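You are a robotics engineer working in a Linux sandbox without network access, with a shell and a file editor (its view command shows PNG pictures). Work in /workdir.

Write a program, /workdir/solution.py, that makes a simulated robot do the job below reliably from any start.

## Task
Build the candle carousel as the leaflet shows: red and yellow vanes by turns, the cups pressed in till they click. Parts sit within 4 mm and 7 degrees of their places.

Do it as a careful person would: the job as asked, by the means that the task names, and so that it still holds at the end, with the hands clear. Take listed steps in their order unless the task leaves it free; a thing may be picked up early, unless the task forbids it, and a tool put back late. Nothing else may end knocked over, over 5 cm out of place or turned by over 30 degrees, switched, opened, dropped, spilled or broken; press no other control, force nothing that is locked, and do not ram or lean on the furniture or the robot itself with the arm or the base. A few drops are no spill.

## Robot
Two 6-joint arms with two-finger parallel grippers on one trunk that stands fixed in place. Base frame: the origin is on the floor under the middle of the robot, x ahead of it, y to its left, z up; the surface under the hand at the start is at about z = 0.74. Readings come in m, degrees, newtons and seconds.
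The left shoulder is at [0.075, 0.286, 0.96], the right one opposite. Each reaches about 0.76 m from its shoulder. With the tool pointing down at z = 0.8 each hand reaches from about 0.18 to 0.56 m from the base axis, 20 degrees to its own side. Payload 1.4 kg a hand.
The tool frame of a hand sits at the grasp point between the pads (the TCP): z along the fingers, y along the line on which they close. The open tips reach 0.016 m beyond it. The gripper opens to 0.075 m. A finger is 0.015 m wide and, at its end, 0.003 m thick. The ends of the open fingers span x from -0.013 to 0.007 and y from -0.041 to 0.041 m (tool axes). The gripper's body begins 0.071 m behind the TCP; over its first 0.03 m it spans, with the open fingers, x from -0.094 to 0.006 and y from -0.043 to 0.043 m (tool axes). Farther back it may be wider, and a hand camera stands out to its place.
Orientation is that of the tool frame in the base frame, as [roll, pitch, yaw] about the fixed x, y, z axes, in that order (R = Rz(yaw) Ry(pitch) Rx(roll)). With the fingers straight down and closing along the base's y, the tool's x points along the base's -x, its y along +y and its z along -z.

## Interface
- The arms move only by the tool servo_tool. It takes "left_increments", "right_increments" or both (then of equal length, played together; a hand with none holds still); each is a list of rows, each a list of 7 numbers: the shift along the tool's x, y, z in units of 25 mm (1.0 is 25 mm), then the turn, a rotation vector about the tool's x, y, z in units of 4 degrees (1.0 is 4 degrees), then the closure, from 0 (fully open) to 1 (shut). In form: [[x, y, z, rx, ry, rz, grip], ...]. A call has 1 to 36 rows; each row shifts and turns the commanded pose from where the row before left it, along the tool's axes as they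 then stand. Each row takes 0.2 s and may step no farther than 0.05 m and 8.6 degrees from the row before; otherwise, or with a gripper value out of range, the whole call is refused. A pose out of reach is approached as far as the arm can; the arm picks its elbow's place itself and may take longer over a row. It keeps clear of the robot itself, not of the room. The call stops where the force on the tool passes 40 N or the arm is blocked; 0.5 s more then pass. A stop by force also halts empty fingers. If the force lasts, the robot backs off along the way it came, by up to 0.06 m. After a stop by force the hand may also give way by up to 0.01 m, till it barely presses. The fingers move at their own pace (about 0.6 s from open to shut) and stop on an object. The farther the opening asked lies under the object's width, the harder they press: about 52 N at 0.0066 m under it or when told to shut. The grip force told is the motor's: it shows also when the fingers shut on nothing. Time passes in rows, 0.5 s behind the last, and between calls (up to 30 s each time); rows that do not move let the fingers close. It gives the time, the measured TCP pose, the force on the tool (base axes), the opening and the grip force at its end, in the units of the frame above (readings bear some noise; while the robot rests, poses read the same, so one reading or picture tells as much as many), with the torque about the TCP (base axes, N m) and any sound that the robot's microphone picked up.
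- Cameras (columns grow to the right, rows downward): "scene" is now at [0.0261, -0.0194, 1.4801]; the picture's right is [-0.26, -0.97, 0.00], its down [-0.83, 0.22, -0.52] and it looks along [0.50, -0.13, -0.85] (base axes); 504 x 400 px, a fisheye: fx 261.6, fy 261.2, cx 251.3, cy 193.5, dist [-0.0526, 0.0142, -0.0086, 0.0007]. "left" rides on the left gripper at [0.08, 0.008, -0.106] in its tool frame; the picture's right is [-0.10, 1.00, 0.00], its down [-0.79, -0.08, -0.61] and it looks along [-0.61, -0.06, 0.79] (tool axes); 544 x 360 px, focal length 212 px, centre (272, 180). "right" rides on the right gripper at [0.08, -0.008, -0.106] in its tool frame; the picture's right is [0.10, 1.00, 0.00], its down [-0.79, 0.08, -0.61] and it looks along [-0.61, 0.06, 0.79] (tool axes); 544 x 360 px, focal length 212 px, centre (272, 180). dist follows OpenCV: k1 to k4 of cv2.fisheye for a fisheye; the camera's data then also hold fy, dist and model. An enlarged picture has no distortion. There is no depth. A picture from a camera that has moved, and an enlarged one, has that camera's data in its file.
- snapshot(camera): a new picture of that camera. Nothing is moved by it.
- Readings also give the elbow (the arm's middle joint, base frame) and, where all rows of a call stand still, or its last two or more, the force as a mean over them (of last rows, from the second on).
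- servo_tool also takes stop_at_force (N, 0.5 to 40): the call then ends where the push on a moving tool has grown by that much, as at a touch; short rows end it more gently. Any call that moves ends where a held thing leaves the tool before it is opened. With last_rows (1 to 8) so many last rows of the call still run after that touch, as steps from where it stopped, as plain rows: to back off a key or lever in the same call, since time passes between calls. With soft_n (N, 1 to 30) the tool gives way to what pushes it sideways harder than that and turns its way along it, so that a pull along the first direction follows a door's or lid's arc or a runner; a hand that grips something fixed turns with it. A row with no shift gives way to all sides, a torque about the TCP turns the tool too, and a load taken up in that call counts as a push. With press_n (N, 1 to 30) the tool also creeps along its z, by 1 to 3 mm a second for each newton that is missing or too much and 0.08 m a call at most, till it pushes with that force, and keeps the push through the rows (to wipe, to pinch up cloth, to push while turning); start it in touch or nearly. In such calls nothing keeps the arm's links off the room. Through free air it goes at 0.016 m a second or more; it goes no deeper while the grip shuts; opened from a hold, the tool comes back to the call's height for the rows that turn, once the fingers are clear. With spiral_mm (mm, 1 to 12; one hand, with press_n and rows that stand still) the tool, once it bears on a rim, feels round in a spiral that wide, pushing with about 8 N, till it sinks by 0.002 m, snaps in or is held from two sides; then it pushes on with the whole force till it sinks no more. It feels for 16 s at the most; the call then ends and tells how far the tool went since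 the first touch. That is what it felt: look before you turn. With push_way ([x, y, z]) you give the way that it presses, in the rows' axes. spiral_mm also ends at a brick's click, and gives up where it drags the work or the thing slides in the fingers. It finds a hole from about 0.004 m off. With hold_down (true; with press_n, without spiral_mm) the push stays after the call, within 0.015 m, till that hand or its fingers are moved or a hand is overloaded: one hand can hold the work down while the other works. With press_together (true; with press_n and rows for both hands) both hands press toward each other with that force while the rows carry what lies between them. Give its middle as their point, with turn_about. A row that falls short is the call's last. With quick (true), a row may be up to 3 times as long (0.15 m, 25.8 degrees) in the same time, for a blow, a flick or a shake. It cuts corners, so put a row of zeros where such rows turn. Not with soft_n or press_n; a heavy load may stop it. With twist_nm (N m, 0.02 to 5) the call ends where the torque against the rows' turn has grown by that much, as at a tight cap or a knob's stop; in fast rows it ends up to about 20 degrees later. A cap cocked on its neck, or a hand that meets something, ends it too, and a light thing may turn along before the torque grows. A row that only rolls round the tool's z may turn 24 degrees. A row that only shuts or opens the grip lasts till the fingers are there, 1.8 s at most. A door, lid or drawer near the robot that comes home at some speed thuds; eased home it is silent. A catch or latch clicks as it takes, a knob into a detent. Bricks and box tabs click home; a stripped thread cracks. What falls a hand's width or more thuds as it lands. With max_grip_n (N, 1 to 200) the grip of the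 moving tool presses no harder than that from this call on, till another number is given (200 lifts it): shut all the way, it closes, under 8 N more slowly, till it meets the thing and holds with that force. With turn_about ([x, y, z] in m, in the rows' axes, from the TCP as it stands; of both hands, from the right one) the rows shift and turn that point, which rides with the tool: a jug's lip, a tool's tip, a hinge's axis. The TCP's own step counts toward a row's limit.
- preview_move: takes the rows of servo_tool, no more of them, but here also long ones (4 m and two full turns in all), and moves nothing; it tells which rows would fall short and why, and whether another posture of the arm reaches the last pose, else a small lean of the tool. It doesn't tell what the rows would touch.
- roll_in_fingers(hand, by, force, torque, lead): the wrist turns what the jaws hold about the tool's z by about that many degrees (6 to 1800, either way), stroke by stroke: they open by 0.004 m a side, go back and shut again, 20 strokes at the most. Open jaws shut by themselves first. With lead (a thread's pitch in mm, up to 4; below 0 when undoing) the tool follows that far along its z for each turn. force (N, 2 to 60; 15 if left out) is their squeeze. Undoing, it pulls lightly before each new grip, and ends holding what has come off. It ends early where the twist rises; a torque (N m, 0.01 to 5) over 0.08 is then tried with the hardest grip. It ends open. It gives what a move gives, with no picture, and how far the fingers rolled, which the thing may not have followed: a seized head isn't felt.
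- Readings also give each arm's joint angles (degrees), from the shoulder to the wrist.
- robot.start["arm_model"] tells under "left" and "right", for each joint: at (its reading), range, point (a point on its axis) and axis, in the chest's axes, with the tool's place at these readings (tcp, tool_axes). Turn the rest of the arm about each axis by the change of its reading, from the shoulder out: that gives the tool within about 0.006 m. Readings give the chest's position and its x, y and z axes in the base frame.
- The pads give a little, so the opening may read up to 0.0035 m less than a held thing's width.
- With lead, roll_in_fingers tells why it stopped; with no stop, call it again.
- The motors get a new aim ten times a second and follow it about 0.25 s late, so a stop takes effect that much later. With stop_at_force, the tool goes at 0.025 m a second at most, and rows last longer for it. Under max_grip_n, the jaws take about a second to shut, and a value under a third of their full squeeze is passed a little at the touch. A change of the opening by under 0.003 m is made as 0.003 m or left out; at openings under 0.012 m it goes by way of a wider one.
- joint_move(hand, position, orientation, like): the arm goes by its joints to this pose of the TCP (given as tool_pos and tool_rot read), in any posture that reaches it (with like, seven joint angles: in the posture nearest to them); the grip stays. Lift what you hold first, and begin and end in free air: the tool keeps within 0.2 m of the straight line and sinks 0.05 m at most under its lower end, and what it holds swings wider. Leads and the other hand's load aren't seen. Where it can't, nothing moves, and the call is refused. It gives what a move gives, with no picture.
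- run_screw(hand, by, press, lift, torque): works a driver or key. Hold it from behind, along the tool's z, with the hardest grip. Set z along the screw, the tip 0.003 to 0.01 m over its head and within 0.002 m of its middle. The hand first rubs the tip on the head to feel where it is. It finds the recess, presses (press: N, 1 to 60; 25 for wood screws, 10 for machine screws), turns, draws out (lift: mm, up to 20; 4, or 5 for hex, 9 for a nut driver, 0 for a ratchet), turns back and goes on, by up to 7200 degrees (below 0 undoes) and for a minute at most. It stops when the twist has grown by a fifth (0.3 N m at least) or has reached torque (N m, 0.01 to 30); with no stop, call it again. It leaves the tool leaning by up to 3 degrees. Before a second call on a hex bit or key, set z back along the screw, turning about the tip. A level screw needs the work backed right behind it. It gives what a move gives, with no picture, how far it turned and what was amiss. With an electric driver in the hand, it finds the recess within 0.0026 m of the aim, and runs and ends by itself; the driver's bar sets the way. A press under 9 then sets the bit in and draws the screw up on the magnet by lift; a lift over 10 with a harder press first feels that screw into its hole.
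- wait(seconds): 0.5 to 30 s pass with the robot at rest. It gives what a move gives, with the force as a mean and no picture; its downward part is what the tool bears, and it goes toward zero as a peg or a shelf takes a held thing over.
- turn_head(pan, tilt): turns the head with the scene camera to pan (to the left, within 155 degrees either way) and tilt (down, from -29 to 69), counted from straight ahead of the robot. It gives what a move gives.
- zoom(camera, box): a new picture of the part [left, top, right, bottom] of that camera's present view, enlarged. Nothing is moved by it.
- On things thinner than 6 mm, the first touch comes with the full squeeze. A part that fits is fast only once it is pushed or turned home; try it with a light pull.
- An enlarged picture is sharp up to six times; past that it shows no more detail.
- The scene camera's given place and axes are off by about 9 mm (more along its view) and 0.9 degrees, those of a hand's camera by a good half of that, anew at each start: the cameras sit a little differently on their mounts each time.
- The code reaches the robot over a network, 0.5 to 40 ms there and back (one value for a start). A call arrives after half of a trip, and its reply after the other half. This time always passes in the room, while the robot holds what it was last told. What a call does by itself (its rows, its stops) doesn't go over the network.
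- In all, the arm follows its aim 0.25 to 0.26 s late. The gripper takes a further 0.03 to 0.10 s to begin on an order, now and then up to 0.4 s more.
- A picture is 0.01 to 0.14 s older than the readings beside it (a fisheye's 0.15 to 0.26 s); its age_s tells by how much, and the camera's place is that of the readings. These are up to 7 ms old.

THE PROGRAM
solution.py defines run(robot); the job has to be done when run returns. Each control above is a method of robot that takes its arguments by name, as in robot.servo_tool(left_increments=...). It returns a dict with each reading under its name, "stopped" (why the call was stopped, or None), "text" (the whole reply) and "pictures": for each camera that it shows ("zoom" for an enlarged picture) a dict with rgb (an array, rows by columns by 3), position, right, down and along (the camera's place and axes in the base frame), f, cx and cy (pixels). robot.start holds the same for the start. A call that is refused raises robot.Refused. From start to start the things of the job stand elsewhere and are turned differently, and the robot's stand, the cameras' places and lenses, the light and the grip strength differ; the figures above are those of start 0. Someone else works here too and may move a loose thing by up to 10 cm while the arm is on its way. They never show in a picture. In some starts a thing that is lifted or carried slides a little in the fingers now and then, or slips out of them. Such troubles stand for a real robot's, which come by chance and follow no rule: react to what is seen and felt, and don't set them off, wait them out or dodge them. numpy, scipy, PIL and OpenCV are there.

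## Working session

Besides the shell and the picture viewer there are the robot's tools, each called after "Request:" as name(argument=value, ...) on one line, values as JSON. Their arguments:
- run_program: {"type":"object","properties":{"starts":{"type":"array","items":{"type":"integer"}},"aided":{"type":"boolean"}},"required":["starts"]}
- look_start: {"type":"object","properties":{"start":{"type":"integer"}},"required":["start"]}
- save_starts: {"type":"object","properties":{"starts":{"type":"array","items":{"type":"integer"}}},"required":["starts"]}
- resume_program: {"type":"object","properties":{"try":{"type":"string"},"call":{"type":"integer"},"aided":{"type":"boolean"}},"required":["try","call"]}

Start 0 reads:
time_s: 0.0
left_tool_pos: [0.2647, 0.0705, 0.9937]
left_tool_rot: [-180.0, 0.5, 179.8]
left_contact_force: [-0.2, 0.3, 0.2]
left_ft_torque: [0.0, 0.0, 0.02]
left_opening: 0.075
left_grip_force: 0.1
left_joint angles: [42.8, 14.4, 0.0, 85.2, 80.1, 90.3, 42.7]
left_elbow: [0.1229, 0.2421, 1.2158]
right_tool_pos: [0.2949, -0.2607, 1.0334]
right_tool_rot: [179.5, -0.1, 179.9]
right_contact_force: [-0.3, -0.2, 0.7]
right_ft_torque: [0.02, 0.03, 0.01]
right_opening: 0.075
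right_grip_force: 0.0
right_joint angles: [7.8, 3.2, 0.0, 89.1, 87.8, 89.5, 7.9]
right_elbow: [0.094, -0.2949, 1.224]
chest position: [0.0, -0.0, 0.9601]
chest axes: [[1.0, 0.0, 0.0], [0.0, 1.0, 0.0], [0.0, 0.0, 1.0]]
head pan, tilt: [-15.1, 58.7]
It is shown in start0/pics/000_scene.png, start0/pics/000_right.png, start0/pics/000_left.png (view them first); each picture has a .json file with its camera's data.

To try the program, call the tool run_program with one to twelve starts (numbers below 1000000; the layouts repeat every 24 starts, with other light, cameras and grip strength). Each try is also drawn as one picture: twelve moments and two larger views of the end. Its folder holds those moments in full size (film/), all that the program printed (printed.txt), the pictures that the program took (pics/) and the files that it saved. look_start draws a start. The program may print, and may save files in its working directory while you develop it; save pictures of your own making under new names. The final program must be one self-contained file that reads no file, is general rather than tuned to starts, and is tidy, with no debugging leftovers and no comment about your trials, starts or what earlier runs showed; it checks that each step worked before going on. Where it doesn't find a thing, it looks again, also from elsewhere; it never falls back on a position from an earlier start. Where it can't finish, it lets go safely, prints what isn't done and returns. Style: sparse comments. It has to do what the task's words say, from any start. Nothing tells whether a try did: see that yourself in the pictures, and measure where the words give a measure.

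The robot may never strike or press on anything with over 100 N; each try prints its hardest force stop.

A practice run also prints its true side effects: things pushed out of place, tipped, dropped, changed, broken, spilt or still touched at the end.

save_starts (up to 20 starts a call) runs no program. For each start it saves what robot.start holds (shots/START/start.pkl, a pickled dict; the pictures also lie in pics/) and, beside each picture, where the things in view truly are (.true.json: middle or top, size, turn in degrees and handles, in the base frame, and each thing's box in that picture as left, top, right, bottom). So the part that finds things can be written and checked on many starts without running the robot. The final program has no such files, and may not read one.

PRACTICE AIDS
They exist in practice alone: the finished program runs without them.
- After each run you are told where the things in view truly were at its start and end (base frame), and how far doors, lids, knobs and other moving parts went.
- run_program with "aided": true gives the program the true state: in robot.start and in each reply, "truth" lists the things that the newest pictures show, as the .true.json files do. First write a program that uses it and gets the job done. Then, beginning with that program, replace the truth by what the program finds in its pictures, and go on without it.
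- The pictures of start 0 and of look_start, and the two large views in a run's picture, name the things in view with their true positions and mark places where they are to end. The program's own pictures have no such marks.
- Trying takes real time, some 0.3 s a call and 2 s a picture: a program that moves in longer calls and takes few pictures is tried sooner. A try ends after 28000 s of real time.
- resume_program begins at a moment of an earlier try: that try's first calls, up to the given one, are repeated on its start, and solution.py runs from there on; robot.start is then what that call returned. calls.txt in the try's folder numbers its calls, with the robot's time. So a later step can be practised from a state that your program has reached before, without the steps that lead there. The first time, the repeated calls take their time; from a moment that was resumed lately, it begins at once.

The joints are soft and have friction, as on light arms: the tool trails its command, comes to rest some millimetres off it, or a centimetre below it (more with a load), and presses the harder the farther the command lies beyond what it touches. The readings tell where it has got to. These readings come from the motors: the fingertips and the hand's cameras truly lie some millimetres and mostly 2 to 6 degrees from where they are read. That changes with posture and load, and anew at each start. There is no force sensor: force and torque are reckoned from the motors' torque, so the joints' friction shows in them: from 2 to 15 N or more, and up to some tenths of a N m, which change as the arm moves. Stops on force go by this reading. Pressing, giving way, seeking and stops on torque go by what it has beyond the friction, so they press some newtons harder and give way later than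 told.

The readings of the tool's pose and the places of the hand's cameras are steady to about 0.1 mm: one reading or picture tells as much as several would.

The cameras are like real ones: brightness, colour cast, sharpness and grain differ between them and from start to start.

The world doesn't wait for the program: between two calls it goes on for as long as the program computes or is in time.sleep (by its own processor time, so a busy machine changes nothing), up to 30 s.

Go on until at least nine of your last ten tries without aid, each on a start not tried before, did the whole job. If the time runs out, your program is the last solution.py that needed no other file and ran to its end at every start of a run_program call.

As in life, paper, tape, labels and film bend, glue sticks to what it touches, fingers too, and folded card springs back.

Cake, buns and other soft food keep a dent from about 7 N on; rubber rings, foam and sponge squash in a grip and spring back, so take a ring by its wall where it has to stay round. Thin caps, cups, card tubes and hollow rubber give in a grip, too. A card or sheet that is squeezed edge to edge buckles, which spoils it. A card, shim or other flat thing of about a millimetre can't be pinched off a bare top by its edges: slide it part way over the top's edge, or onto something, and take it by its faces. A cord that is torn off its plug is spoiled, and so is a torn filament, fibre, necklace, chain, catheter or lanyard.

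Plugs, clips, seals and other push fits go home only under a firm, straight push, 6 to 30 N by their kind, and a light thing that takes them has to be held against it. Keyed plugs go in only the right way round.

```bash
cd /workdir; ls -laR . | head -50; cat start0/pics/*.json; nproc; free -g; python3 -V
```

```text
.:
total 16
drwxr-xr-x  4 agent agent 4096 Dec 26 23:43 .
drwxr-xr-x 22 root  root  4096 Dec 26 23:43 ..
drwxr-xr-x  2 agent agent 4096 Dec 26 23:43 pics
drwxr-xr-x  3 agent agent 4096 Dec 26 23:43 start0

./pics:
total 8
drwxr-xr-x 2 agent agent 4096 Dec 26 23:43 .
drwxr-xr-x 4 agent agent 4096 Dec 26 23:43 ..

./start0:
total 12
drwxr-xr-x 3 agent agent 4096 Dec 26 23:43 .
drwxr-xr-x 4 agent agent 4096 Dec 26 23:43 ..
drwxr-xr-x 2 agent agent 4096 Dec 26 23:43 pics

./start0/pics:
total 868
drwxr-xr-x 2 agent agent   4096 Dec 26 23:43 .
drwxr-xr-x 3 agent agent   4096 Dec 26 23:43 ..
-rw-r--r-- 1 agent agent    195 Jan  1  1970 000_left.json
-rw-r--r-- 1 agent agent 258784 Jan  1  1970 000_left.png
-rw-r--r-- 1 agent agent    197 Jan  1  1970 000_right.json
-rw-r--r-- 1 agent agent 288151 Jan  1  1970 000_right.png
-rw-r--r-- 1 agent agent    274 Jan  1  1970 000_scene.json
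-rw-r--r-- 1 agent agent 313174 Jan  1  1970 000_scene.png
{"position": [0.1844, 0.0783, 1.0996], "right": [0.1, 0.995, 0.0016], "down": [0.7813, -0.0796, 0.6191], "along": [0.6161, -0.0606, -0.7853], "f": 212.3, "cx": 272.0, "cy": 180.0, "age_s": 0.138}{"position": [0.2156, -0.2688, 1.1396], "right": [-0.0967, 0.9952, 0.01], "down": [0.7879, 0.0704, 0.6117], "along": [0.6081, 0.0671, -0.7911], "f": 212.3, "cx": 272.0, "cy": 180.0, "age_s": 0.132}{"position": [0.0261, -0.0194, 1.4801], "right": [-0.26, -0.9656, 0.0], "down": [-0.8255, 0.2222, -0.5188], "along": [0.501, -0.1349, -0.8549], "f": 261.6, "cx": 251.3, "cy": 193.5, "fy": 261.2, "dist": [-0.0526, 0.0142, -0.0086, 0.0007], "model": "fisheye", "age_s": 0.226}2
               total        used        free      shared  buff/cache   available
Mem:               3           0           3           0           0           3
Swap:              0           0           0
Python 3.13.15
```

View /workdir/start0/pics/000_scene.png

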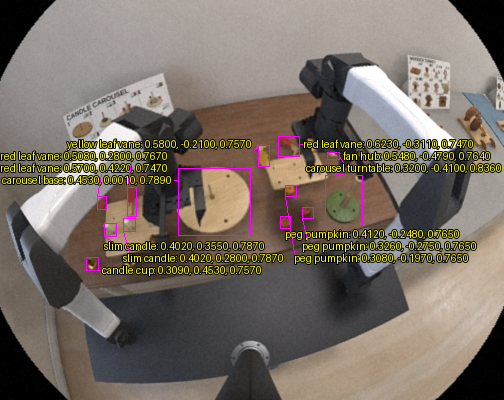

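View /workdir/start0/pics/000_right.png

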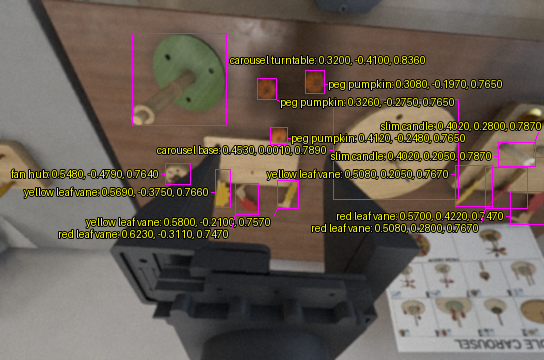

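View /workdir/start0/pics/000_left.png

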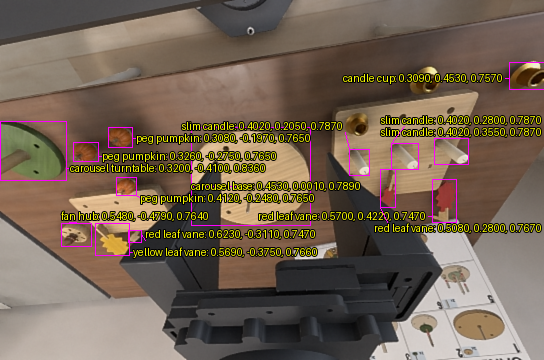

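Request:
save_starts(starts=[0,1,2,3,4,5,6,7,8,9,10,11])

```text
shots/0: start.pkl, pics/000_scene.true.json, pics/000_right.true.json, pics/000_left.true.json
shots/1: start.pkl, pics/000_scene.true.json, pics/000_right.true.json, pics/000_left.true.json
shots/2: start.pkl, pics/000_scene.true.json, pics/000_right.true.json, pics/000_left.true.json
shots/3: start.pkl, pics/000_scene.true.json, pics/000_right.true.json, pics/000_left.true.json
shots/4: start.pkl, pics/000_scene.true.json, pics/000_right.true.json, pics/000_left.true.json
shots/5: start.pkl, pics/000_scene.true.json, pics/000_right.true.json, pics/000_left.true.json
shots/6: start.pkl, pics/000_scene.true.json, pics/000_right.true.json, pics/000_left.true.json
shots/7: start.pkl, pics/000_scene.true.json, pics/000_right.true.json, pics/000_left.true.json
shots/8: start.pkl, pics/000_scene.true.json, pics/000_right.true.json, pics/000_left.true.json
shots/9: start.pkl, pics/000_scene.true.json, pics/000_right.true.json, pics/000_left.true.json
shots/10: start.pkl, pics/000_scene.true.json, pics/000_right.true.json, pics/000_left.true.json
shots/11: start.pkl, pics/000_scene.true.json, pics/000_right.true.json, pics/000_left.true.json
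```

Request:
look_start(start=1)

```text
time_s: 0.0
left_tool_pos: [0.2978, 0.404, 0.9919]
left_tool_rot: [179.5, -0.1, -179.6]
left_contact_force: [0.8, -0.5, 0.2]
left_ft_torque: [-0.01, 0.01, -0.01]
left_opening: 0.075
left_grip_force: 0.0
left_joint angles: [-20.0, 6.1, 0.0, 95.5, 78.3, 90.5, -19.6]
left_elbow: [0.1047, 0.316, 1.2221]
right_tool_pos: [0.2976, -0.2579, 0.9932]
right_tool_rot: [179.6, 0.0, 179.9]
right_contact_force: [0.3, -0.5, 0.5]
right_ft_torque: [-0.01, 0.0, 0.0]
right_opening: 0.075
right_grip_force: 0.1
right_joint angles: [8.2, 2.7, 0.0, 98.8, 78.4, 89.6, 8.3]
right_elbow: [0.0921, -0.295, 1.2241]
chest position: [-0.0, 0.0001, 0.9601]
chest axes: [[1.0, 0.0, 0.0], [0.0, 1.0, 0.0], [0.0, 0.0, 1.0]]
head pan, tilt: [-22.4, 68.8]
pictures: runs/002_start1/pics/000_scene.png, runs/002_start1/pics/000_right.png, runs/002_start1/pics/000_left.png
```

```bash
cd /workdir; ls -R shots/0 runs; for c in scene right left; do cat shots/0/pics/000_$c.true.json; echo; done; python3 -c "
import pickle
d=pickle.load(open('shots/0/start.pkl','rb'))
for k,v in d.items():
    if k!='pictures': print(k, v)
for k,v in d['pictures'].items(): print(k, {a:b for a,b in v.items() if a!='rgb'})
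"; pip list 2>/dev/null
```

```text
runs:
002_start1

runs/002_start1:
pics

runs/002_start1/pics:
000_left.json
000_left.png
000_right.json
000_right.png
000_scene.json
000_scene.png

shots/0:
pics
start.pkl

shots/0/pics:
000_left.json
000_left.png
000_left.true.json
000_right.json
000_right.png
000_right.true.json
000_scene.json
000_scene.png
000_scene.true.json
{"time_s": 0.0, "things": [{"name": "carousel base", "centre": [0.453, 0.001, 0.789], "size": [0.243, 0.243, 0.098], "yaw": -74.0, "tilt": 0, "foot_top_z": [0.74, 0.838], "box": [178, 168, 250, 235]}, {"name": "carousel turntable", "centre": [0.32, -0.41, 0.836], "size": [0.121, 0.122, 0.191], "yaw": 138.0, "tilt": 0, "foot_top_z": [0.74, 0.931], "box": [325, 175, 362, 225]}, {"name": "peg pumpkin", "centre": [0.412, -0.248, 0.765], "size": [0.033, 0.032, 0.05], "yaw": -86.0, "tilt": 0, "foot_top_z": [0.74, 0.79], "box": [285, 185, 296, 196]}, {"name": "slim candle", "centre": [0.402, 0.355, 0.787], "size": [0.016, 0.016, 0.082], "yaw": -90.0, "tilt": 0, "foot_top_z": [0.746, 0.828], "box": [104, 223, 116, 236]}, {"name": "peg pumpkin", "centre": [0.326, -0.275, 0.765], "size": [0.033, 0.032, 0.05], "yaw": -177.0, "tilt": 0, "foot_top_z": [0.74, 0.79], "box": [302, 207, 313, 218]}, {"name": "slim candle", "centre": [0.402, 0.28, 0.787], "size": [0.016, 0.016, 0.082], "yaw": -90.0, "tilt": 0, "foot_top_z": [0.746, 0.828], "box": [123, 218, 135, 231]}, {"name": "peg pumpkin", "centre": [0.308, -0.197, 0.765], "size": [0.033, 0.032, 0.05], "yaw": 26.0, "tilt": 0, "foot_top_z": [0.74, 0.79], "box": [280, 216, 290, 228]}, {"name": "slim candle", "centre": [0.402, 0.205, 0.787], "size": [0.016, 0.016, 0.082], "yaw": -90.0, "tilt": 0, "foot_top_z": [0.746, 0.828]}, {"name": "fan hub", "centre": [0.548, -0.479, 0.764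], "size": [0.058, 0.058, 0.048], "yaw": -73.0, "tilt": 0, "foot_top_z": [0.74, 0.788], "box": [327, 152, 339, 159]}, {"name": "red leaf vane", "centre": [0.57, 0.422, 0.747], "size": [0.118, 0.043, 0.042], "yaw": -168.0, "tilt": 42, "foot_top_z": [0.706, 0.787], "box": [97, 196, 106, 209]}, {"name": "yellow leaf vane", "centre": [0.508, 0.205, 0.767], "size": [0.118, 0.043, 0.042], "yaw": 0.0, "tilt": 3, "foot_top_z": [0.743, 0.79]}, {"name": "red leaf vane", "centre": [0.508, 0.28, 0.767], "size": [0.118, 0.043, 0.042], "yaw": 0.0, "tilt": 3, "foot_top_z": [0.743, 0.79], "box": [127, 187, 136, 216]}, {"name": "yellow leaf vane", "centre": [0.58, -0.21, 0.757], "size": [0.118, 0.043, 0.042], "yaw": 179.0, "tilt": 82, "foot_top_z": [0.721, 0.792], "box": [258, 145, 269, 166]}, {"name": "red leaf vane", "centre": [0.623, -0.311, 0.747], "size": [0.118, 0.043, 0.042], "yaw": 23.0, "tilt": 42, "foot_top_z": [0.706, 0.787], "box": [278, 136, 299, 156]}, {"name": "yellow leaf vane", "centre": [0.569, -0.375, 0.766], "size": [0.118, 0.043, 0.042], "yaw": 0.0, "tilt": 3, "foot_top_z": [0.743, 0.79]}, {"name": "candle cup", "centre": [0.309, 0.453, 0.757], "size": [0.038, 0.038, 0.035], "yaw": -99.0, "tilt": 0, "foot_top_z": [0.74, 0.775], "box": [86, 257, 98, 270]}]}
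{"time_s": 0.0, "things": [{"name": "carousel base", "centre": [0.453, 0.001, 0.789], "size": [0.243, 0.243, 0.098], "yaw": -74.0, "tilt": 0, "foot_top_z": [0.74, 0.838], "box": [333, 99, 458, 199]}, {"name": "carousel turntable", "centre": [0.32, -0.41, 0.836], "size": [0.121, 0.122, 0.191], "yaw": 138.0, "tilt": 0, "foot_top_z": [0.74, 0.931], "box": [132, 33, 226, 125]}, {"name": "peg pumpkin", "centre": [0.412, -0.248, 0.765], "size": [0.033, 0.032, 0.05], "yaw": -86.0, "tilt": 0, "foot_top_z": [0.74, 0.79], "box": [270, 127, 287, 144]}, {"name": "slim candle", "centre": [0.402, 0.355, 0.787], "size": [0.016, 0.016, 0.082], "yaw": -90.0, "tilt": 0, "foot_top_z": [0.746, 0.828]}, {"name": "peg pumpkin", "centre": [0.326, -0.275, 0.765], "size": [0.033, 0.032, 0.05], "yaw": -177.0, "tilt": 0, "foot_top_z": [0.74, 0.79], "box": [257, 78, 276, 99]}, {"name": "slim candle", "centre": [0.402, 0.28, 0.787], "size": [0.016, 0.016, 0.082], "yaw": -90.0, "tilt": 0, "foot_top_z": [0.746, 0.828], "box": [533, 145, 544, 157]}, {"name": "peg pumpkin", "centre": [0.308, -0.197, 0.765], "size": [0.033, 0.032, 0.05], "yaw": 26.0, "tilt": 0, "foot_top_z": [0.74, 0.79], "box": [305, 70, 324, 93]}, {"name": "slim candle", "centre": [0.402, 0.205, 0.787], "size": [0.016, 0.016, 0.082], "yaw": -90.0, "tilt": 0, "foot_top_z": [0.746, 0.828], "box": [498, 142, 535, 166]}, {"name": "fan hub", "centre": [0.548, -0.479, 0.764], "size": [0.058, 0.058, 0.048], "yaw": -73.0, "tilt": 0, "foot_top_z": [0.74, 0.788], "box": [165, 163, 190, 184]}, {"name": "red leaf vane", "centre": [0.57, 0.422, 0.747], "size": [0.118, 0.043, 0.042], "yaw": -168.0, "tilt": 42, "foot_top_z": [0.706, 0.787], "box": [510, 191, 544, 224]}, {"name": "yellow leaf vane", "centre": [0.508, 0.205, 0.767], "size": [0.118, 0.043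, 0.042], "yaw": 0.0, "tilt": 3, "foot_top_z": [0.743, 0.79], "box": [455, 165, 492, 206]}, {"name": "red leaf vane", "centre": [0.508, 0.28, 0.767], "size": [0.118, 0.043, 0.042], "yaw": 0.0, "tilt": 3, "foot_top_z": [0.743, 0.79], "box": [485, 167, 527, 208]}, {"name": "yellow leaf vane", "centre": [0.58, -0.21, 0.757], "size": [0.118, 0.043, 0.042], "yaw": 179.0, "tilt": 82, "foot_top_z": [0.721, 0.792], "box": [277, 180, 298, 208]}, {"name": "red leaf vane", "centre": [0.623, -0.311, 0.747], "size": [0.118, 0.043, 0.042], "yaw": 23.0, "tilt": 42, "foot_top_z": [0.706, 0.787], "box": [235, 183, 258, 214]}, {"name": "yellow leaf vane", "centre": [0.569, -0.375, 0.766], "size": [0.118, 0.043, 0.042], "yaw": 0.0, "tilt": 3, "foot_top_z": [0.743, 0.79], "box": [215, 169, 230, 207]}, {"name": "candle cup", "centre": [0.309, 0.453, 0.757], "size": [0.038, 0.038, 0.035], "yaw": -99.0, "tilt": 0, "foot_top_z": [0.74, 0.775]}]}
{"time_s": 0.0, "things": [{"name": "carousel base", "centre": [0.453, 0.001, 0.789], "size": [0.243, 0.243, 0.098], "yaw": -74.0, "tilt": 0, "foot_top_z": [0.74, 0.838], "box": [191, 127, 310, 225]}, {"name": "carousel turntable", "centre": [0.32, -0.41, 0.836], "size": [0.121, 0.122, 0.191], "yaw": 138.0, "tilt": 0, "foot_top_z": [0.74, 0.931], "box": [0, 121, 66, 180]}, {"name": "peg pumpkin", "centre": [0.412, -0.248, 0.765], "size": [0.033, 0.032, 0.05], "yaw": -86.0, "tilt": 0, "foot_top_z": [0.74, 0.79], "box": [116, 177, 136, 195]}, {"name": "slim candle", "centre": [0.402, 0.355, 0.787], "size": [0.016, 0.016, 0.082], "yaw": -90.0, "tilt": 0, "foot_top_z": [0.746, 0.828], "box": [434, 138, 468, 164]}, {"name": "peg pumpkin", "centre": [0.326, -0.275, 0.765], "size": [0.033, 0.032, 0.05], "yaw": -177.0, "tilt": 0, "foot_top_z": [0.74, 0.79], "box":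 [73, 142, 98, 161]}, {"name": "slim candle", "centre": [0.402, 0.28, 0.787], "size": [0.016, 0.016, 0.082], "yaw": -90.0, "tilt": 0, "foot_top_z": [0.746, 0.828], "box": [391, 143, 418, 169]}, {"name": "peg pumpkin", "centre": [0.308, -0.197, 0.765], "size": [0.033, 0.032, 0.05], "yaw": 26.0, "tilt": 0, "foot_top_z": [0.74, 0.79], "box": [108, 127, 132, 147]}, {"name": "slim candle", "centre": [0.402, 0.205, 0.787], "size": [0.016, 0.016, 0.082], "yaw": -90.0, "tilt": 0, "foot_top_z": [0.746, 0.828], "box": [349, 149, 369, 175]}, {"name": "fan hub", "centre": [0.548, -0.479, 0.764], "size": [0.058, 0.058, 0.048], "yaw": -73.0, "tilt": 0, "foot_top_z": [0.74, 0.788], "box": [61, 223, 91, 246]}, {"name": "red leaf vane", "centre": [0.57, 0.422, 0.747], "size": [0.118, 0.043, 0.042], "yaw": -168.0, "tilt": 42, "foot_top_z": [0.706, 0.787], "box": [432, 179, 456, 222]}, {"name": "yellow leaf vane", "centre": [0.508, 0.205, 0.767], "size": [0.118, 0.043, 0.042], "yaw": 0.0, "tilt": 3, "foot_top_z": [0.743, 0.79]}, {"name": "red leaf vane", "centre": [0.508, 0.28, 0.767], "size": [0.118, 0.043, 0.042], "yaw": 0.0, "tilt": 3, "foot_top_z": [0.743, 0.79], "box": [380, 169, 395, 207]}, {"name": "yellow leaf vane", "centre": [0.58, -0.21, 0.757], "size": [0.118, 0.043, 0.042], "yaw": 179.0, "tilt": 82, "foot_top_z": [0.721, 0.792]}, {"name": "red leaf vane", "centre": [0.623, -0.311, 0.747], "size": [0.118, 0.043, 0.042], "yaw": 23.0, "tilt": 42, "foot_top_z": [0.706, 0.787], "box": [128, 230, 141, 242]}, {"name": "yellow leaf vane", "centre": [0.569, -0.375, 0.766], "size": [0.118, 0.043, 0.042], "yaw": 0.0, "tilt": 3, "foot_top_z": [0.743, 0.79], "box": [95, 223, 129, 255]}, {"name": "candle cup", "centre": [0.309, 0.453, 0.757], "size": [0.038, 0.038, 0.035], "yaw": -99.0, "tilt":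 0, "foot_top_z": [0.74, 0.775], "box": [509, 62, 544, 89]}]}
stopped None
text time_s: 0.0
left_tool_pos: [0.2647, 0.0705, 0.9937]
left_tool_rot: [-180.0, 0.5, 179.8]
left_contact_force: [-0.2, 0.3, 0.2]
left_ft_torque: [0.0, 0.0, 0.02]
left_opening: 0.075
left_grip_force: 0.1
left_joint angles: [42.8, 14.4, 0.0, 85.2, 80.1, 90.3, 42.7]
left_elbow: [0.1229, 0.2421, 1.2158]
right_tool_pos: [0.2949, -0.2607, 1.0334]
right_tool_rot: [179.5, -0.1, 179.9]
right_contact_force: [-0.3, -0.2, 0.7]
right_ft_torque: [0.02, 0.03, 0.01]
right_opening: 0.075
right_grip_force: 0.0
right_joint angles: [7.8, 3.2, 0.0, 89.1, 87.8, 89.5, 7.9]
right_elbow: [0.094, -0.2949, 1.224]
chest position: [0.0, -0.0, 0.9601]
chest axes: [[1.0, 0.0, 0.0], [0.0, 1.0, 0.0], [0.0, 0.0, 1.0]]
head pan, tilt: [-15.1, 58.7]
time_s 0.0
left_tool_pos [0.2647, 0.0705, 0.9937]
left_tool_rot [-180.0, 0.5, 179.8]
left_contact_force [-0.2, 0.3, 0.2]
left_ft_torque [0.0, 0.0, 0.02]
left_opening 0.075
left_grip_force 0.1
left_joint angles [42.8, 14.4, 0.0, 85.2, 80.1, 90.3, 42.7]
left_elbow [0.1229, 0.2421, 1.2158]
right_tool_pos [0.2949, -0.2607, 1.0334]
right_tool_rot [179.5, -0.1, 179.9]
right_contact_force [-0.3, -0.2, 0.7]
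right_ft_torque [0.02, 0.03, 0.01]
right_opening 0.075
right_grip_force 0.0
right_joint angles [7.8, 3.2, 0.0, 89.1, 87.8, 89.5, 7.9]
right_elbow [0.094, -0.2949, 1.224]
chest position [0.0, -0.0, 0.9601]
chest axes [[1.0, 0.0, 0.0], [0.0, 1.0, 0.0], [0.0, 0.0, 1.0]]
head pan, tilt [-15.1, 58.7]
arm_model {'left': {'at': [42.84, 14.37, 0.0, 85.17, 80.08, 90.3, 42.66], 'range': [[-148.0, 173.0], [-88.0, 118.0], [0.0, 0.0], [2.0, 175.0], [-88.0, 88.0], [2.0, 178.0], [-118.0, 118.0]], 'point': [[0.06, 0.3, -0.0409], [0.0746, 0.2864, 0.0], [0.0746, 0.2864, 0.0], [0.1227, 0.2418, 0.2557], [0.3071, 0.0708, 0.2743], [0.3365, 0.0436, 0.2005], [0.3078, 0.0704, 0.165]], 'axis': [[0.0, 0.0, -1.0], [0.68, 0.7332, 0.0], [0.0, 0.0, 0.0], [0.68, 0.7332, 0.0], [0.68, 0.7332, 0.0], [0.7332, -0.68, 0.0065], [-0.0083, 0.0006, 1.0]], 'slides': [False, False, False, False, False, False, False], 'tcp': [0.2649, 0.0705, 0.0336], 'tool_axes': [[-1.0, 0.0033, -0.0083], [0.0033, 1.0, -0.0006], [0.0083, -0.0006, -1.0]]}, 'right': {'at': [7.77, 3.19, 0.0, 89.09, 87.78, 89.52, 7.85], 'range': [[-148.0, 173.0], [-88.0, 118.0], [0.0, 0.0], [2.0, 175.0], [-88.0, 88.0], [2.0, 178.0], [-118.0, 118.0]], 'point': [[0.06, -0.3, -0.0409], [0.0798, -0.2973, 0.0], [0.0798, -0.2973, 0.0], [0.0944, -0.2953, 0.2636], [0.3393, -0.2619, 0.3138], [0.3784, -0.2565, 0.2398], [0.3391, -0.2616, 0.2045]], 'axis': [[0.0, 0.0, 1.0], [-0.1352, 0.9908, 0.0], [0.0, 0.0, 0.0], [-0.1352, 0.9908, 0.0], [-0.1352, 0.9908, 0.0], [-0.9908, -0.1352, 0.001], [-0.0022, 0.0082, -1.0]], 'slides': [False, False, False, False, False, False, False], 'tcp': [0.2949, -0.2605, 0.0736], 'tool_axes': [[-1.0, 0.0014, 0.0022], [0.0014, 1.0, 0.0082], [-0.0022, 0.0082, -1.0]]}}
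scene {'position': array([ 0.0261, -0.0194,  1.4801]), 'right': array([-0.26  , -0.9656,  0.    ]), 'down': array([-0.8255,  0.2222, -0.5188]), 'along': array([ 0.501 , -0.1349, -0.8549]), 'f': 261.6, 'cx': 251.3, 'cy': 193.5, 'fy': 261.2, 'dist': array([-0.0526,  0.0142, -0.0086,  0.0007]), 'model': 'fisheye', 'age_s': 0.226}
right {'position': array([ 0.2156, -0.2688,  1.1396]), 'right': array([-0.0967,  0.9952,  0.01  ]), 'down': array([0.7879, 0.0704, 0.6117]), 'along': array([ 0.6081,  0.0671, -0.7911]), 'f': 212.3, 'cx': 272.0, 'cy': 180.0, 'age_s': 0.132}
left {'position': array([0.1844, 0.0783, 1.0996]), 'right': array([0.1   , 0.995 , 0.0016]), 'down': array([ 0.7813, -0.0796,  0.6191]), 'along': array([ 0.6161, -0.0606, -0.7853]), 'f': 212.3, 'cx': 272.0, 'cy': 180.0, 'age_s': 0.138}
```

View /workdir/runs/002_start1/pics/000_scene.png

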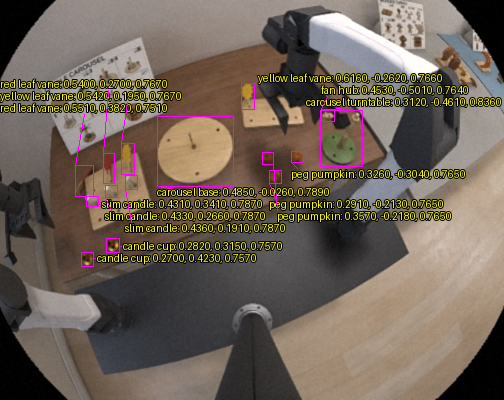

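```bash
mkdir -p /workdir/dev; cd /workdir; cat > solution.py <<'EOF'
import numpy as np, pickle
from scipy.spatial.transform import Rotation as Rot
def run(robot):
    r = robot.joint_move(hand="left", position=[0.2,0.55,1.05], orientation=[180,0,180+30])
    print(r["text"])
    r = robot.joint_move(hand="right", position=[0.2,-0.55,1.1], orientation=[180,0,180-30])
    print(r["text"])
    r = robot.turn_head(pan=20, tilt=45)
    print(r["text"], r["pictures"].keys())
    r = robot.snapshot(camera="scene")
    print(r["text"])
    r = robot.zoom(camera="scene", box=[150,100,330,240])
    print(r["text"]); print({k:(v if k!='rgb' else v.shape) for k,v in r["pictures"]["zoom"].items()})
    r = robot.turn_head(pan=0, tilt=58)
    r = robot.snapshot(camera="scene")
    for b in ([60,130,200,260],[180,130,320,260],[300,130,440,260]):
        r = robot.zoom(camera="scene", box=b)
        print({k:(v if k!='rgb' else v.shape) for k,v in r["pictures"]["zoom"].items()})
EOF
```

```text
(no output)
```

Request:
run_program(starts=[0], aided=true)

```text
start 0: the program crashed; ended at 0 s after 1 calls; force stops 0; side effects: none; picture: runs/003_start0/film.png
truly, at the start (base frame, m): carousel base middle [0.453, 0.001, 0.789], turned -74.0 degrees; carousel turntable middle [0.32, -0.41, 0.836], turned 138.0 degrees; peg pumpkin middle [0.412, -0.248, 0.765], turned -86.0 degrees; slim candle middle [0.402, 0.355, 0.787], turned -90.0 degrees; peg pumpkin middle [0.326, -0.275, 0.765], turned -177.0 degrees; slim candle middle [0.402, 0.28, 0.787], turned -90.0 degrees; peg pumpkin middle [0.308, -0.197, 0.765], turned 26.0 degrees; slim candle middle [0.402, 0.205, 0.787], turned -90.0 degrees; fan hub middle [0.548, -0.479, 0.764], turned -73.0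 degrees; red leaf vane middle [0.57, 0.422, 0.747], turned -168.0 degrees; yellow leaf vane middle [0.508, 0.205, 0.767], turned 0.0 degrees; red leaf vane middle [0.508, 0.28, 0.767], turned 0.0 degrees; yellow leaf vane middle [0.58, -0.21, 0.757], turned 179.0 degrees; red leaf vane middle [0.623, -0.311, 0.747], turned 23.0 degrees; yellow leaf vane middle [0.569, -0.375, 0.766], turned 0.0 degrees; candle cup middle [0.309, 0.453, 0.757], turned -99.0 degrees
truly, at the end (base frame, m): carousel base middle [0.453, 0.001, 0.789], turned -74.0 degrees; carousel turntable middle [0.32, -0.41, 0.836], turned 138.0 degrees; peg pumpkin middle [0.412, -0.248, 0.765], turned -86.0 degrees; slim candle middle [0.402, 0.355, 0.787], turned -90.0 degrees; peg pumpkin middle [0.326, -0.275, 0.765], turned -177.0 degrees; slim candle middle [0.402, 0.28, 0.787], turned -90.0 degrees; peg pumpkin middle [0.308, -0.197, 0.765], turned 26.0 degrees; slim candle middle [0.402, 0.205, 0.787], turned -90.0 degrees; fan hub middle [0.548, -0.479, 0.764], turned -73.0 degrees; red leaf vane middle [0.57, 0.422, 0.747], turned -168.0 degrees; yellow leaf vane middle [0.508, 0.205, 0.767], turned 0.0 degrees; red leaf vane middle [0.508, 0.28, 0.767], turned 0.0 degrees; yellow leaf vane middle [0.58, -0.21, 0.757], turned 179.0 degrees; red leaf vane middle [0.623, -0.311, 0.747], turned 23.0 degrees; yellow leaf vane middle [0.569, -0.375, 0.766], turned 0.0 degrees; candle cup middle [0.309, 0.453, 0.757], turned -99.0 degrees
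Traceback (most recent call last):
  File "solution.py", line 4, in run
    r = robot.joint_move(hand="left", position=[0.2,0.55,1.05], orientation=[180,0,180+30])
Refused: it found no way there; nothing moved
```

```bash
cd /workdir; cat > dev/kin.py <<'EOF'
import numpy as np, pickle
from scipy.spatial.transform import Rotation as Rot
class Kin:
    def __init__(s, m, chest=(0,0,0.96)):
        idx=[0,1,3,4,5,6]; s.idx=idx
        s.q0=np.array(m['at'])[idx]; s.rng=np.array(m['range'])[idx]
        s.pt=np.array(m['point'])[idx]+chest; s.ax=np.array(m['axis'])[idx]
        s.ax/=np.linalg.norm(s.ax,axis=1)[:,None]
        s.p0=np.array(m['tcp'])+chest; s.R0=Rot.from_matrix(np.array(m['tool_axes']).T).as_matrix()
    def fk(s,q,full=False):
        R=np.eye(3); t=np.zeros(3); pts=[];axs=[]
        for i in range(6):
            pts.append(R@s.pt[i]+t); axs.append(R@s.ax[i])
            Ri=Rot.from_rotvec(s.ax[i]*np.radians(q[i]-s.q0[i])).as_matrix()
            t=t+R@(s.pt[i]-Ri@s.pt[i]); R=R@Ri
        p=R@s.p0+t; Rt=R@s.R0
        if full: return p,Rt,np.array(pts),np.array(axs)
        return p,Rt
    def ik(s,p,R,q=None,it=60):
        q=np.array(s.q0 if q is None else q,float)
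        for _ in range(it):
            pc,Rc,pts,axs=s.fk(q,True)
            e=np.r_[p-pc,0.3*Rot.from_matrix(R@Rc.T).as_rotvec()]
            if np.linalg.norm(e)<1e-5: break
            J=np.vstack([np.cross(axs,pc-pts).T,0.3*axs.T])
            dq=np.degrees(np.linalg.solve(J.T@J+1e-5*np.eye(6),J.T@e))
            dq*=min(1,20/np.abs(dq).max())
            q=np.clip(q+dq,s.rng[:,0],s.rng[:,1])
        return q,np.linalg.norm(e)
def down(yaw=0,pitch=0,roll=0):
    # yaw 0: camera toward the robot; pitch>0: fingers lean outward (+x)
    return Rot.from_euler('z',yaw,degrees=True).as_matrix()@Rot.from_euler('y',-pitch,degrees=True).as_matrix()@Rot.from_euler('x',roll,degrees=True).as_matrix()@np.diag([-1.,1,-1])
if __name__=='__main__':
    d=pickle.load(open('/workdir/shots/0/start.pkl','rb'))
    for h in ('left','right'):
        k=Kin(d['arm_model'][h])
        print(h,k.fk(k.q0))
        p,R,pts,axs=k.fk([0,0,90,90,90,0],True); print(p,R,pts,axs,sep='\n')
    k=Kin(d['arm_model']['left'])
    np.set_printoptions(precision=1,suppress=True,linewidth=150)
    for pitch in (0,20,45,90):
      print('pitch',pitch)
      for z in np.arange(1.2,0.74,-0.04):
        row=''
        for x in np.arange(0.15,0.85,0.02):
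            q,e=k.ik(np.array([x,0.3,z]),down(0,pitch),[0,30,90,60,90,0])
            row+='#' if e<1e-3 else '.'
        print('%.2f'%z,row)
EOF
python3 dev/kin.py
```

```text
left (array([0.2649, 0.0705, 0.9936]), array([[-9.99960112e-01,  3.30235763e-03,  8.29867750e-03],
       [ 3.29737793e-03,  9.99994375e-01, -6.13670136e-04],
       [-8.30065738e-03, -5.86281783e-04, -9.99965377e-01]]))
[0.28101214 0.29999479 1.04366619]
[[-9.99999975e-01  1.75204635e-04 -1.39719321e-04]
 [ 1.75211022e-04  9.99999984e-01 -4.57023529e-05]
 [ 1.39711311e-04 -4.57268321e-05 -9.99999989e-01]]
[[0.06       0.3        0.9191    ]
 [0.07995289 0.29995505 0.96      ]
 [0.08003581 0.29996232 1.22397965]
 [0.32495944 0.29995953 1.28400244]
 [0.36452154 0.30000565 1.20993843]
 [0.32501977 0.29995771 1.17469942]]
[[ 0.00000000e+00  0.00000000e+00 -1.00000000e+00]
 [ 7.18187898e-05  9.99999997e-01  0.00000000e+00]
 [ 7.18187898e-05  9.99999997e-01 -1.44972957e-17]
 [ 7.18187898e-05  9.99999997e-01  6.28490124e-18]
 [ 9.99999989e-01 -7.18187892e-05 -1.32284978e-04]
 [ 1.38726975e-04  3.20082751e-05  9.99999990e-01]]
right (array([ 0.2949, -0.2605,  1.0336]), array([[-0.9999966 ,  0.00140897, -0.00219418],
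       [ 0.00139093,  0.9999654 ,  0.00820124],
       [ 0.00220566,  0.00819816, -0.99996396]]))
[ 0.28104427 -0.3000116   1.04370336]
[[-1.00000000e+00 -2.28424397e-07 -1.81995357e-05]
 [-2.29259908e-07  9.99999999e-01  4.59083820e-05]
 [ 1.81995252e-05  4.59083862e-05 -9.99999999e-01]]
[[ 0.06       -0.3         0.9191    ]
 [ 0.07998324 -0.30000169  0.96      ]
 [ 0.08002814 -0.29999401  1.22401159]
 [ 0.32500245 -0.30001037  1.2840049 ]
 [ 0.364551   -0.29994614  1.21004627]
 [ 0.32495931 -0.29998215  1.17470385]]
[[ 0.00000000e+00  0.00000000e+00  1.00000000e+00]
 [-5.70821130e-06  1.00000000e+00  0.00000000e+00]
 [-5.70821130e-06  1.00000000e+00 -3.49855170e-19]
 [-5.70821130e-06  1.00000000e+00  4.78032059e-19]
 [-9.99999999e-01 -5.70821129e-06 -4.71797240e-05]
 [-2.39392223e-05  4.43684647e-05 -9.99999999e-01]]
pitch 0
1.20 ...................................
1.16 ...................................
1.12 ...................................
1.08 ...................................
1.04 ...................................
1.00 .#############.....................
0.96 ################...................
0.92 ##################.................
0.88 ###################................
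0.84 ####################...............
0.80 ####################...............
0.76 #####################..............
pitch 20
1.20 ...................................
1.16 ...................................
1.12 ...................................
1.08 ...#############...................
1.04 ###################................
1.00 #####################..............
0.96 ######################.............
0.92 #######################............
0.88 ########################...........
0.84 ########################...........
0.80 #########################..........
0.76 ...######################..........
pitch 45
1.20 ....#############..................
1.16 ..##################...............
1.12 ######################.............
1.08 ########################...........
1.04 ##########################.........
1.00 ###########################........
0.96 ############################.......
0.92 .############################......
0.88 ..###########################......
0.84 .....########################......
0.80 ........######################.....
0.76 ........######################.....
pitch 90
1.20 ###############################....
1.16 ################################...
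1.12 ....#############################..
1.08 ......############################.
1.04 .......###########################.
1.00 ..........#########################
0.96 .............######################
0.92 .................##################
0.88 .....................##############
0.84 .......................############
0.80 ........................##########.
0.76 .........................#########.
```

```bash
cd /workdir; cat > dev/basic.py <<'EOF'
import numpy as np, pickle
from scipy.spatial.transform import Rotation as Rot
def down(yaw=0,pitch=0,roll=0):
    return Rot.from_euler('z',yaw,degrees=True).as_matrix()@Rot.from_euler('y',-pitch,degrees=True).as_matrix()@Rot.from_euler('x',roll,degrees=True).as_matrix()@np.diag([-1.,1,-1])
def pose(r,h):
    return np.array(r[h+'_tool_pos']), Rot.from_euler('xyz',r[h+'_tool_rot'],degrees=True).as_matrix()
def rows(p0,R0,p1,R1,g,step=0.04,ang=8):
    rv=Rot.from_matrix(R0.T@R1).as_rotvec()
    n=int(max(1,np.ceil(np.linalg.norm(p1-p0)/step),np.ceil(np.degrees(np.linalg.norm(rv))/ang)))
    out=[];R=R0
    for i in range(n):
        out.append([*(R.T@(p1-p0)/n/0.025),*(np.degrees(rv)/n/4),g]); R=R@Rot.from_rotvec(rv/n).as_matrix()
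    return [[float(x) for x in r] for r in out]
EOF
cat dev/basic.py > solution.py; cat >> solution.py <<'EOF'
def run(robot):
    r=robot.start
    def go(h,p,R):
        nonlocal r
        r=robot.servo_tool(**{h+'_increments':rows(*pose(r,h),np.array(p),R,0)})
        print(r['text'],r['pictures'].keys())
    go('left',[0.2,0.55,1.0],down(60,10))
    go('right',[0.2,-0.6,1.04],down(-60,20))
    r = robot.turn_head(pan=20, tilt=45)
    print(r["text"], r["pictures"].keys())
    r = robot.snapshot(camera="scene")
    print(r["text"])
    r = robot.zoom(camera="scene", box=[150,100,330,240])
    print(r["text"]); print({k:(v if k!='rgb' else v.shape) for k,v in r["pictures"]["zoom"].items()})
    r = robot.turn_head(pan=0, tilt=58)
    r = robot.snapshot(camera="scene")
    for b in ([60,130,200,260],[180,130,320,260],[300,130,440,260]):
        r = robot.zoom(camera="scene", box=b)
        print({k:(v if k!='rgb' else v.shape) for k,v in r["pictures"]["zoom"].items()})
EOF
```

```text
(no output)
```

Request:
run_program(starts=[0], aided=true)

```text
start 0: the program ran to its end; ended at 8 s after 10 calls; force stops 0; side effects: none; picture: runs/004_start0/film.png
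truly, at the start (base frame, m): carousel base middle [0.453, 0.001, 0.789], turned -74.0 degrees; carousel turntable middle [0.32, -0.41, 0.836], turned 138.0 degrees; peg pumpkin middle [0.412, -0.248, 0.765], turned -86.0 degrees; slim candle middle [0.402, 0.355, 0.787], turned -90.0 degrees; peg pumpkin middle [0.326, -0.275, 0.765], turned -177.0 degrees; slim candle middle [0.402, 0.28, 0.787], turned -90.0 degrees; peg pumpkin middle [0.308, -0.197, 0.765], turned 26.0 degrees; slim candle middle [0.402, 0.205, 0.787], turned -90.0 degrees; fan hub middle [0.548, -0.479, 0.764], turned -73.0 degrees; red leaf vane middle [0.57, 0.422, 0.747], turned -168.0 degrees; yellow leaf vane middle [0.508, 0.205, 0.767], turned 0.0 degrees; red leaf vane middle [0.508, 0.28, 0.767], turned 0.0 degrees; yellow leaf vane middle [0.58, -0.21, 0.757], turned 179.0 degrees; red leaf vane middle [0.623, -0.311, 0.747], turned 23.0 degrees; yellow leaf vane middle [0.569, -0.375, 0.766], turned 0.0 degrees; candle cup middle [0.309, 0.453, 0.757], turned -99.0 degrees
truly, at the end (base frame, m): carousel base middle [0.453, 0.001, 0.789], turned -74.0 degrees; carousel turntable middle [0.32, -0.41, 0.836], turned 138.0 degrees; peg pumpkin middle [0.412, -0.248, 0.765], turned -86.0 degrees; slim candle middle [0.402, 0.355, 0.787], turned -90.0 degrees; peg pumpkin middle [0.326, -0.275, 0.765], turned -177.0 degrees; slim candle middle [0.402, 0.28, 0.787], turned -90.0 degrees; peg pumpkin middle [0.308, -0.197, 0.765], turned 26.0 degrees; slim candle middle [0.402, 0.205, 0.787], turned -90.0 degrees; fan hub middle [0.548, -0.479, 0.764], turned -73.0 degrees; red leaf vane middle [0.57, 0.422, 0.747], turned -168.0 degrees; yellow leaf vane middle [0.508, 0.205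, 0.767], turned 0.0 degrees; red leaf vane middle [0.508, 0.28, 0.767], turned 0.0 degrees; yellow leaf vane middle [0.58, -0.21, 0.757], turned 179.0 degrees; red leaf vane middle [0.623, -0.311, 0.747], turned 23.0 degrees; yellow leaf vane middle [0.569, -0.375, 0.766], turned 0.0 degrees; candle cup middle [0.309, 0.453, 0.757], turned -99.0 degrees
[-60.6, 2.9, 0.0, 96.3, 71.1, 90.1, -0.7]
left_elbow: [0.0761, 0.3289, 1.2239]
right_tool_pos: [0.198, -0.5943, 1.0397]
right_tool_rot: [-179.5, 19.9, 120.3]
right_contact_force: [-0.3, 1.8, -1.7]
right_ft_torque: [-0.04, 0.0, -0.02]
right_opening: 0.075
right_grip_force: 0.0
right_joint angles: [-64.9, 4.1, 0.0, 86.6, 69.5, 88.7, -4.9]
right_elbow: [0.076, -0.3349, 1.223]
right joints allow a turn about the tool's z of: [130.0, -120.0]
chest position: [0.0, -0.0, 0.9601]
chest axes: [[1.0, 0.0, 0.0], [0.0, 1.0, 0.0], [0.0, 0.0, 1.0]]
head pan, tilt: [-15.1, 58.7] dict_keys([])
time_s: 6.9
left_tool_pos: [0.1979, 0.5461, 0.9997]
left_tool_rot: [179.9, 9.7, -120.0]
left_contact_force: [-0.6, -1.5, -1.1]
left_ft_torque: [0.01, 0.01, 0.02]
left_opening: 0.075
left_grip_force: 0.0
left_joint angles: [-60.7, 2.9, 0.0, 96.2, 71.1, 90.0, -0.6]
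left_elbow: [0.0761, 0.3289, 1.2239]
right_tool_pos: [0.1984, -0.5956, 1.0406]
right_tool_rot: [-179.6, 20.1, 120.3]
right_contact_force: [-0.9, -0.2, -1.2]
right_ft_torque: [0.01, 0.02, 0.0]
right_opening: 0.075
right_grip_force: 0.0
right_joint angles: [-64.9, 4.3, 0.0, 86.2, 69.5, 88.6, -4.9]
right_elbow: [0.0769, -0.3359, 1.223]
chest position: [0.0, -0.0, 0.9601]
chest axes: [[1.0, 0.0, 0.0], [0.0, 1.0, 0.0], [0.0, 0.0, 1.0]]
head pan, tilt: [20.0, 45.0] dict_keys([])
taken
2.52 times; it has an f, cx and cy of its own
{'position': array([0.0389, 0.0309, 1.4999]), 'right': array([ 0.3415, -0.9399,  0.    ]), 'down': array([-0.6652, -0.2417, -0.7065]), 'along': array([ 0.664 ,  0.2413, -0.7077]), 'f': 659.6, 'cx': 286.9, 'cy': 321.4, 'age_s': 0.224, 'rgb': (504, 504, 3)}
{'position': array([ 2.960e-02, -1.000e-04,  1.481e+00]), 'right': array([-9.e-04, -1.e+00,  0.e+00]), 'down': array([-8.487e-01,  7.000e-04, -5.289e-01]), 'along': array([ 5.289e-01, -5.000e-04, -8.487e-01]), 'f': 654.7, 'cx': 634.0, 'cy': 246.5, 'age_s': 0.208, 'rgb': (504, 504, 3)}
{'position': array([ 2.9600e-02, -1.0000e-04,  1.4809e+00]), 'right': array([-9.e-04, -1.e+00,  0.e+00]), 'down': array([-8.487e-01,  8.000e-04, -5.289e-01]), 'along': array([ 5.289e-01, -5.000e-04, -8.487e-01]), 'f': 891.6, 'cx': 256.9, 'cy': 246.2, 'age_s': 0.215, 'rgb': (504, 504, 3)}
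{'position': array([ 2.9600e-02, -1.0000e-04,  1.4809e+00]), 'right': array([-9.e-04, -1.e+00,  0.e+00]), 'down': array([-8.487e-01,  8.000e-04, -5.289e-01]), 'along': array([ 5.289e-01, -5.000e-04, -8.487e-01]), 'f': 663.6, 'cx': -125.2, 'cy': 246.4, 'age_s': 0.222, 'rgb': (504, 504, 3)}
```

```bash
cd /workdir; ls -R runs/004_start0; cat runs/004_start0/calls.txt
```

```text
runs/004_start0:
calls.txt
film
film.png
pics
printed.txt
solution.py

runs/004_start0/film:
00_0s.png
01_0s.png
02_6s.png
03_6s.png
04_6s.png
05_7s.png
06_7s.png
07_8s.png
08_8s.png
09_8s.png
10_8s.png
11_8s.png

runs/004_start0/pics:
000_left.json
000_left.png
000_right.json
000_right.png
000_scene.json
000_scene.png
005_scene.json
005_scene.png
006_zoom.json
006_zoom.png
008_scene.json
008_scene.png
009_zoom.json
009_zoom.png
010_zoom.json
010_zoom.png
011_zoom.json
011_zoom.png
1 3.2 s servo_tool
2 5.5 s servo_tool
3 6.9 s turn_head
4 7.0 s snapshot
5 7.0 s zoom
6 8.2 s turn_head
7 8.3 s snapshot
8 8.3 s zoom
9 8.3 s zoom
10 8.4 s zoom
```

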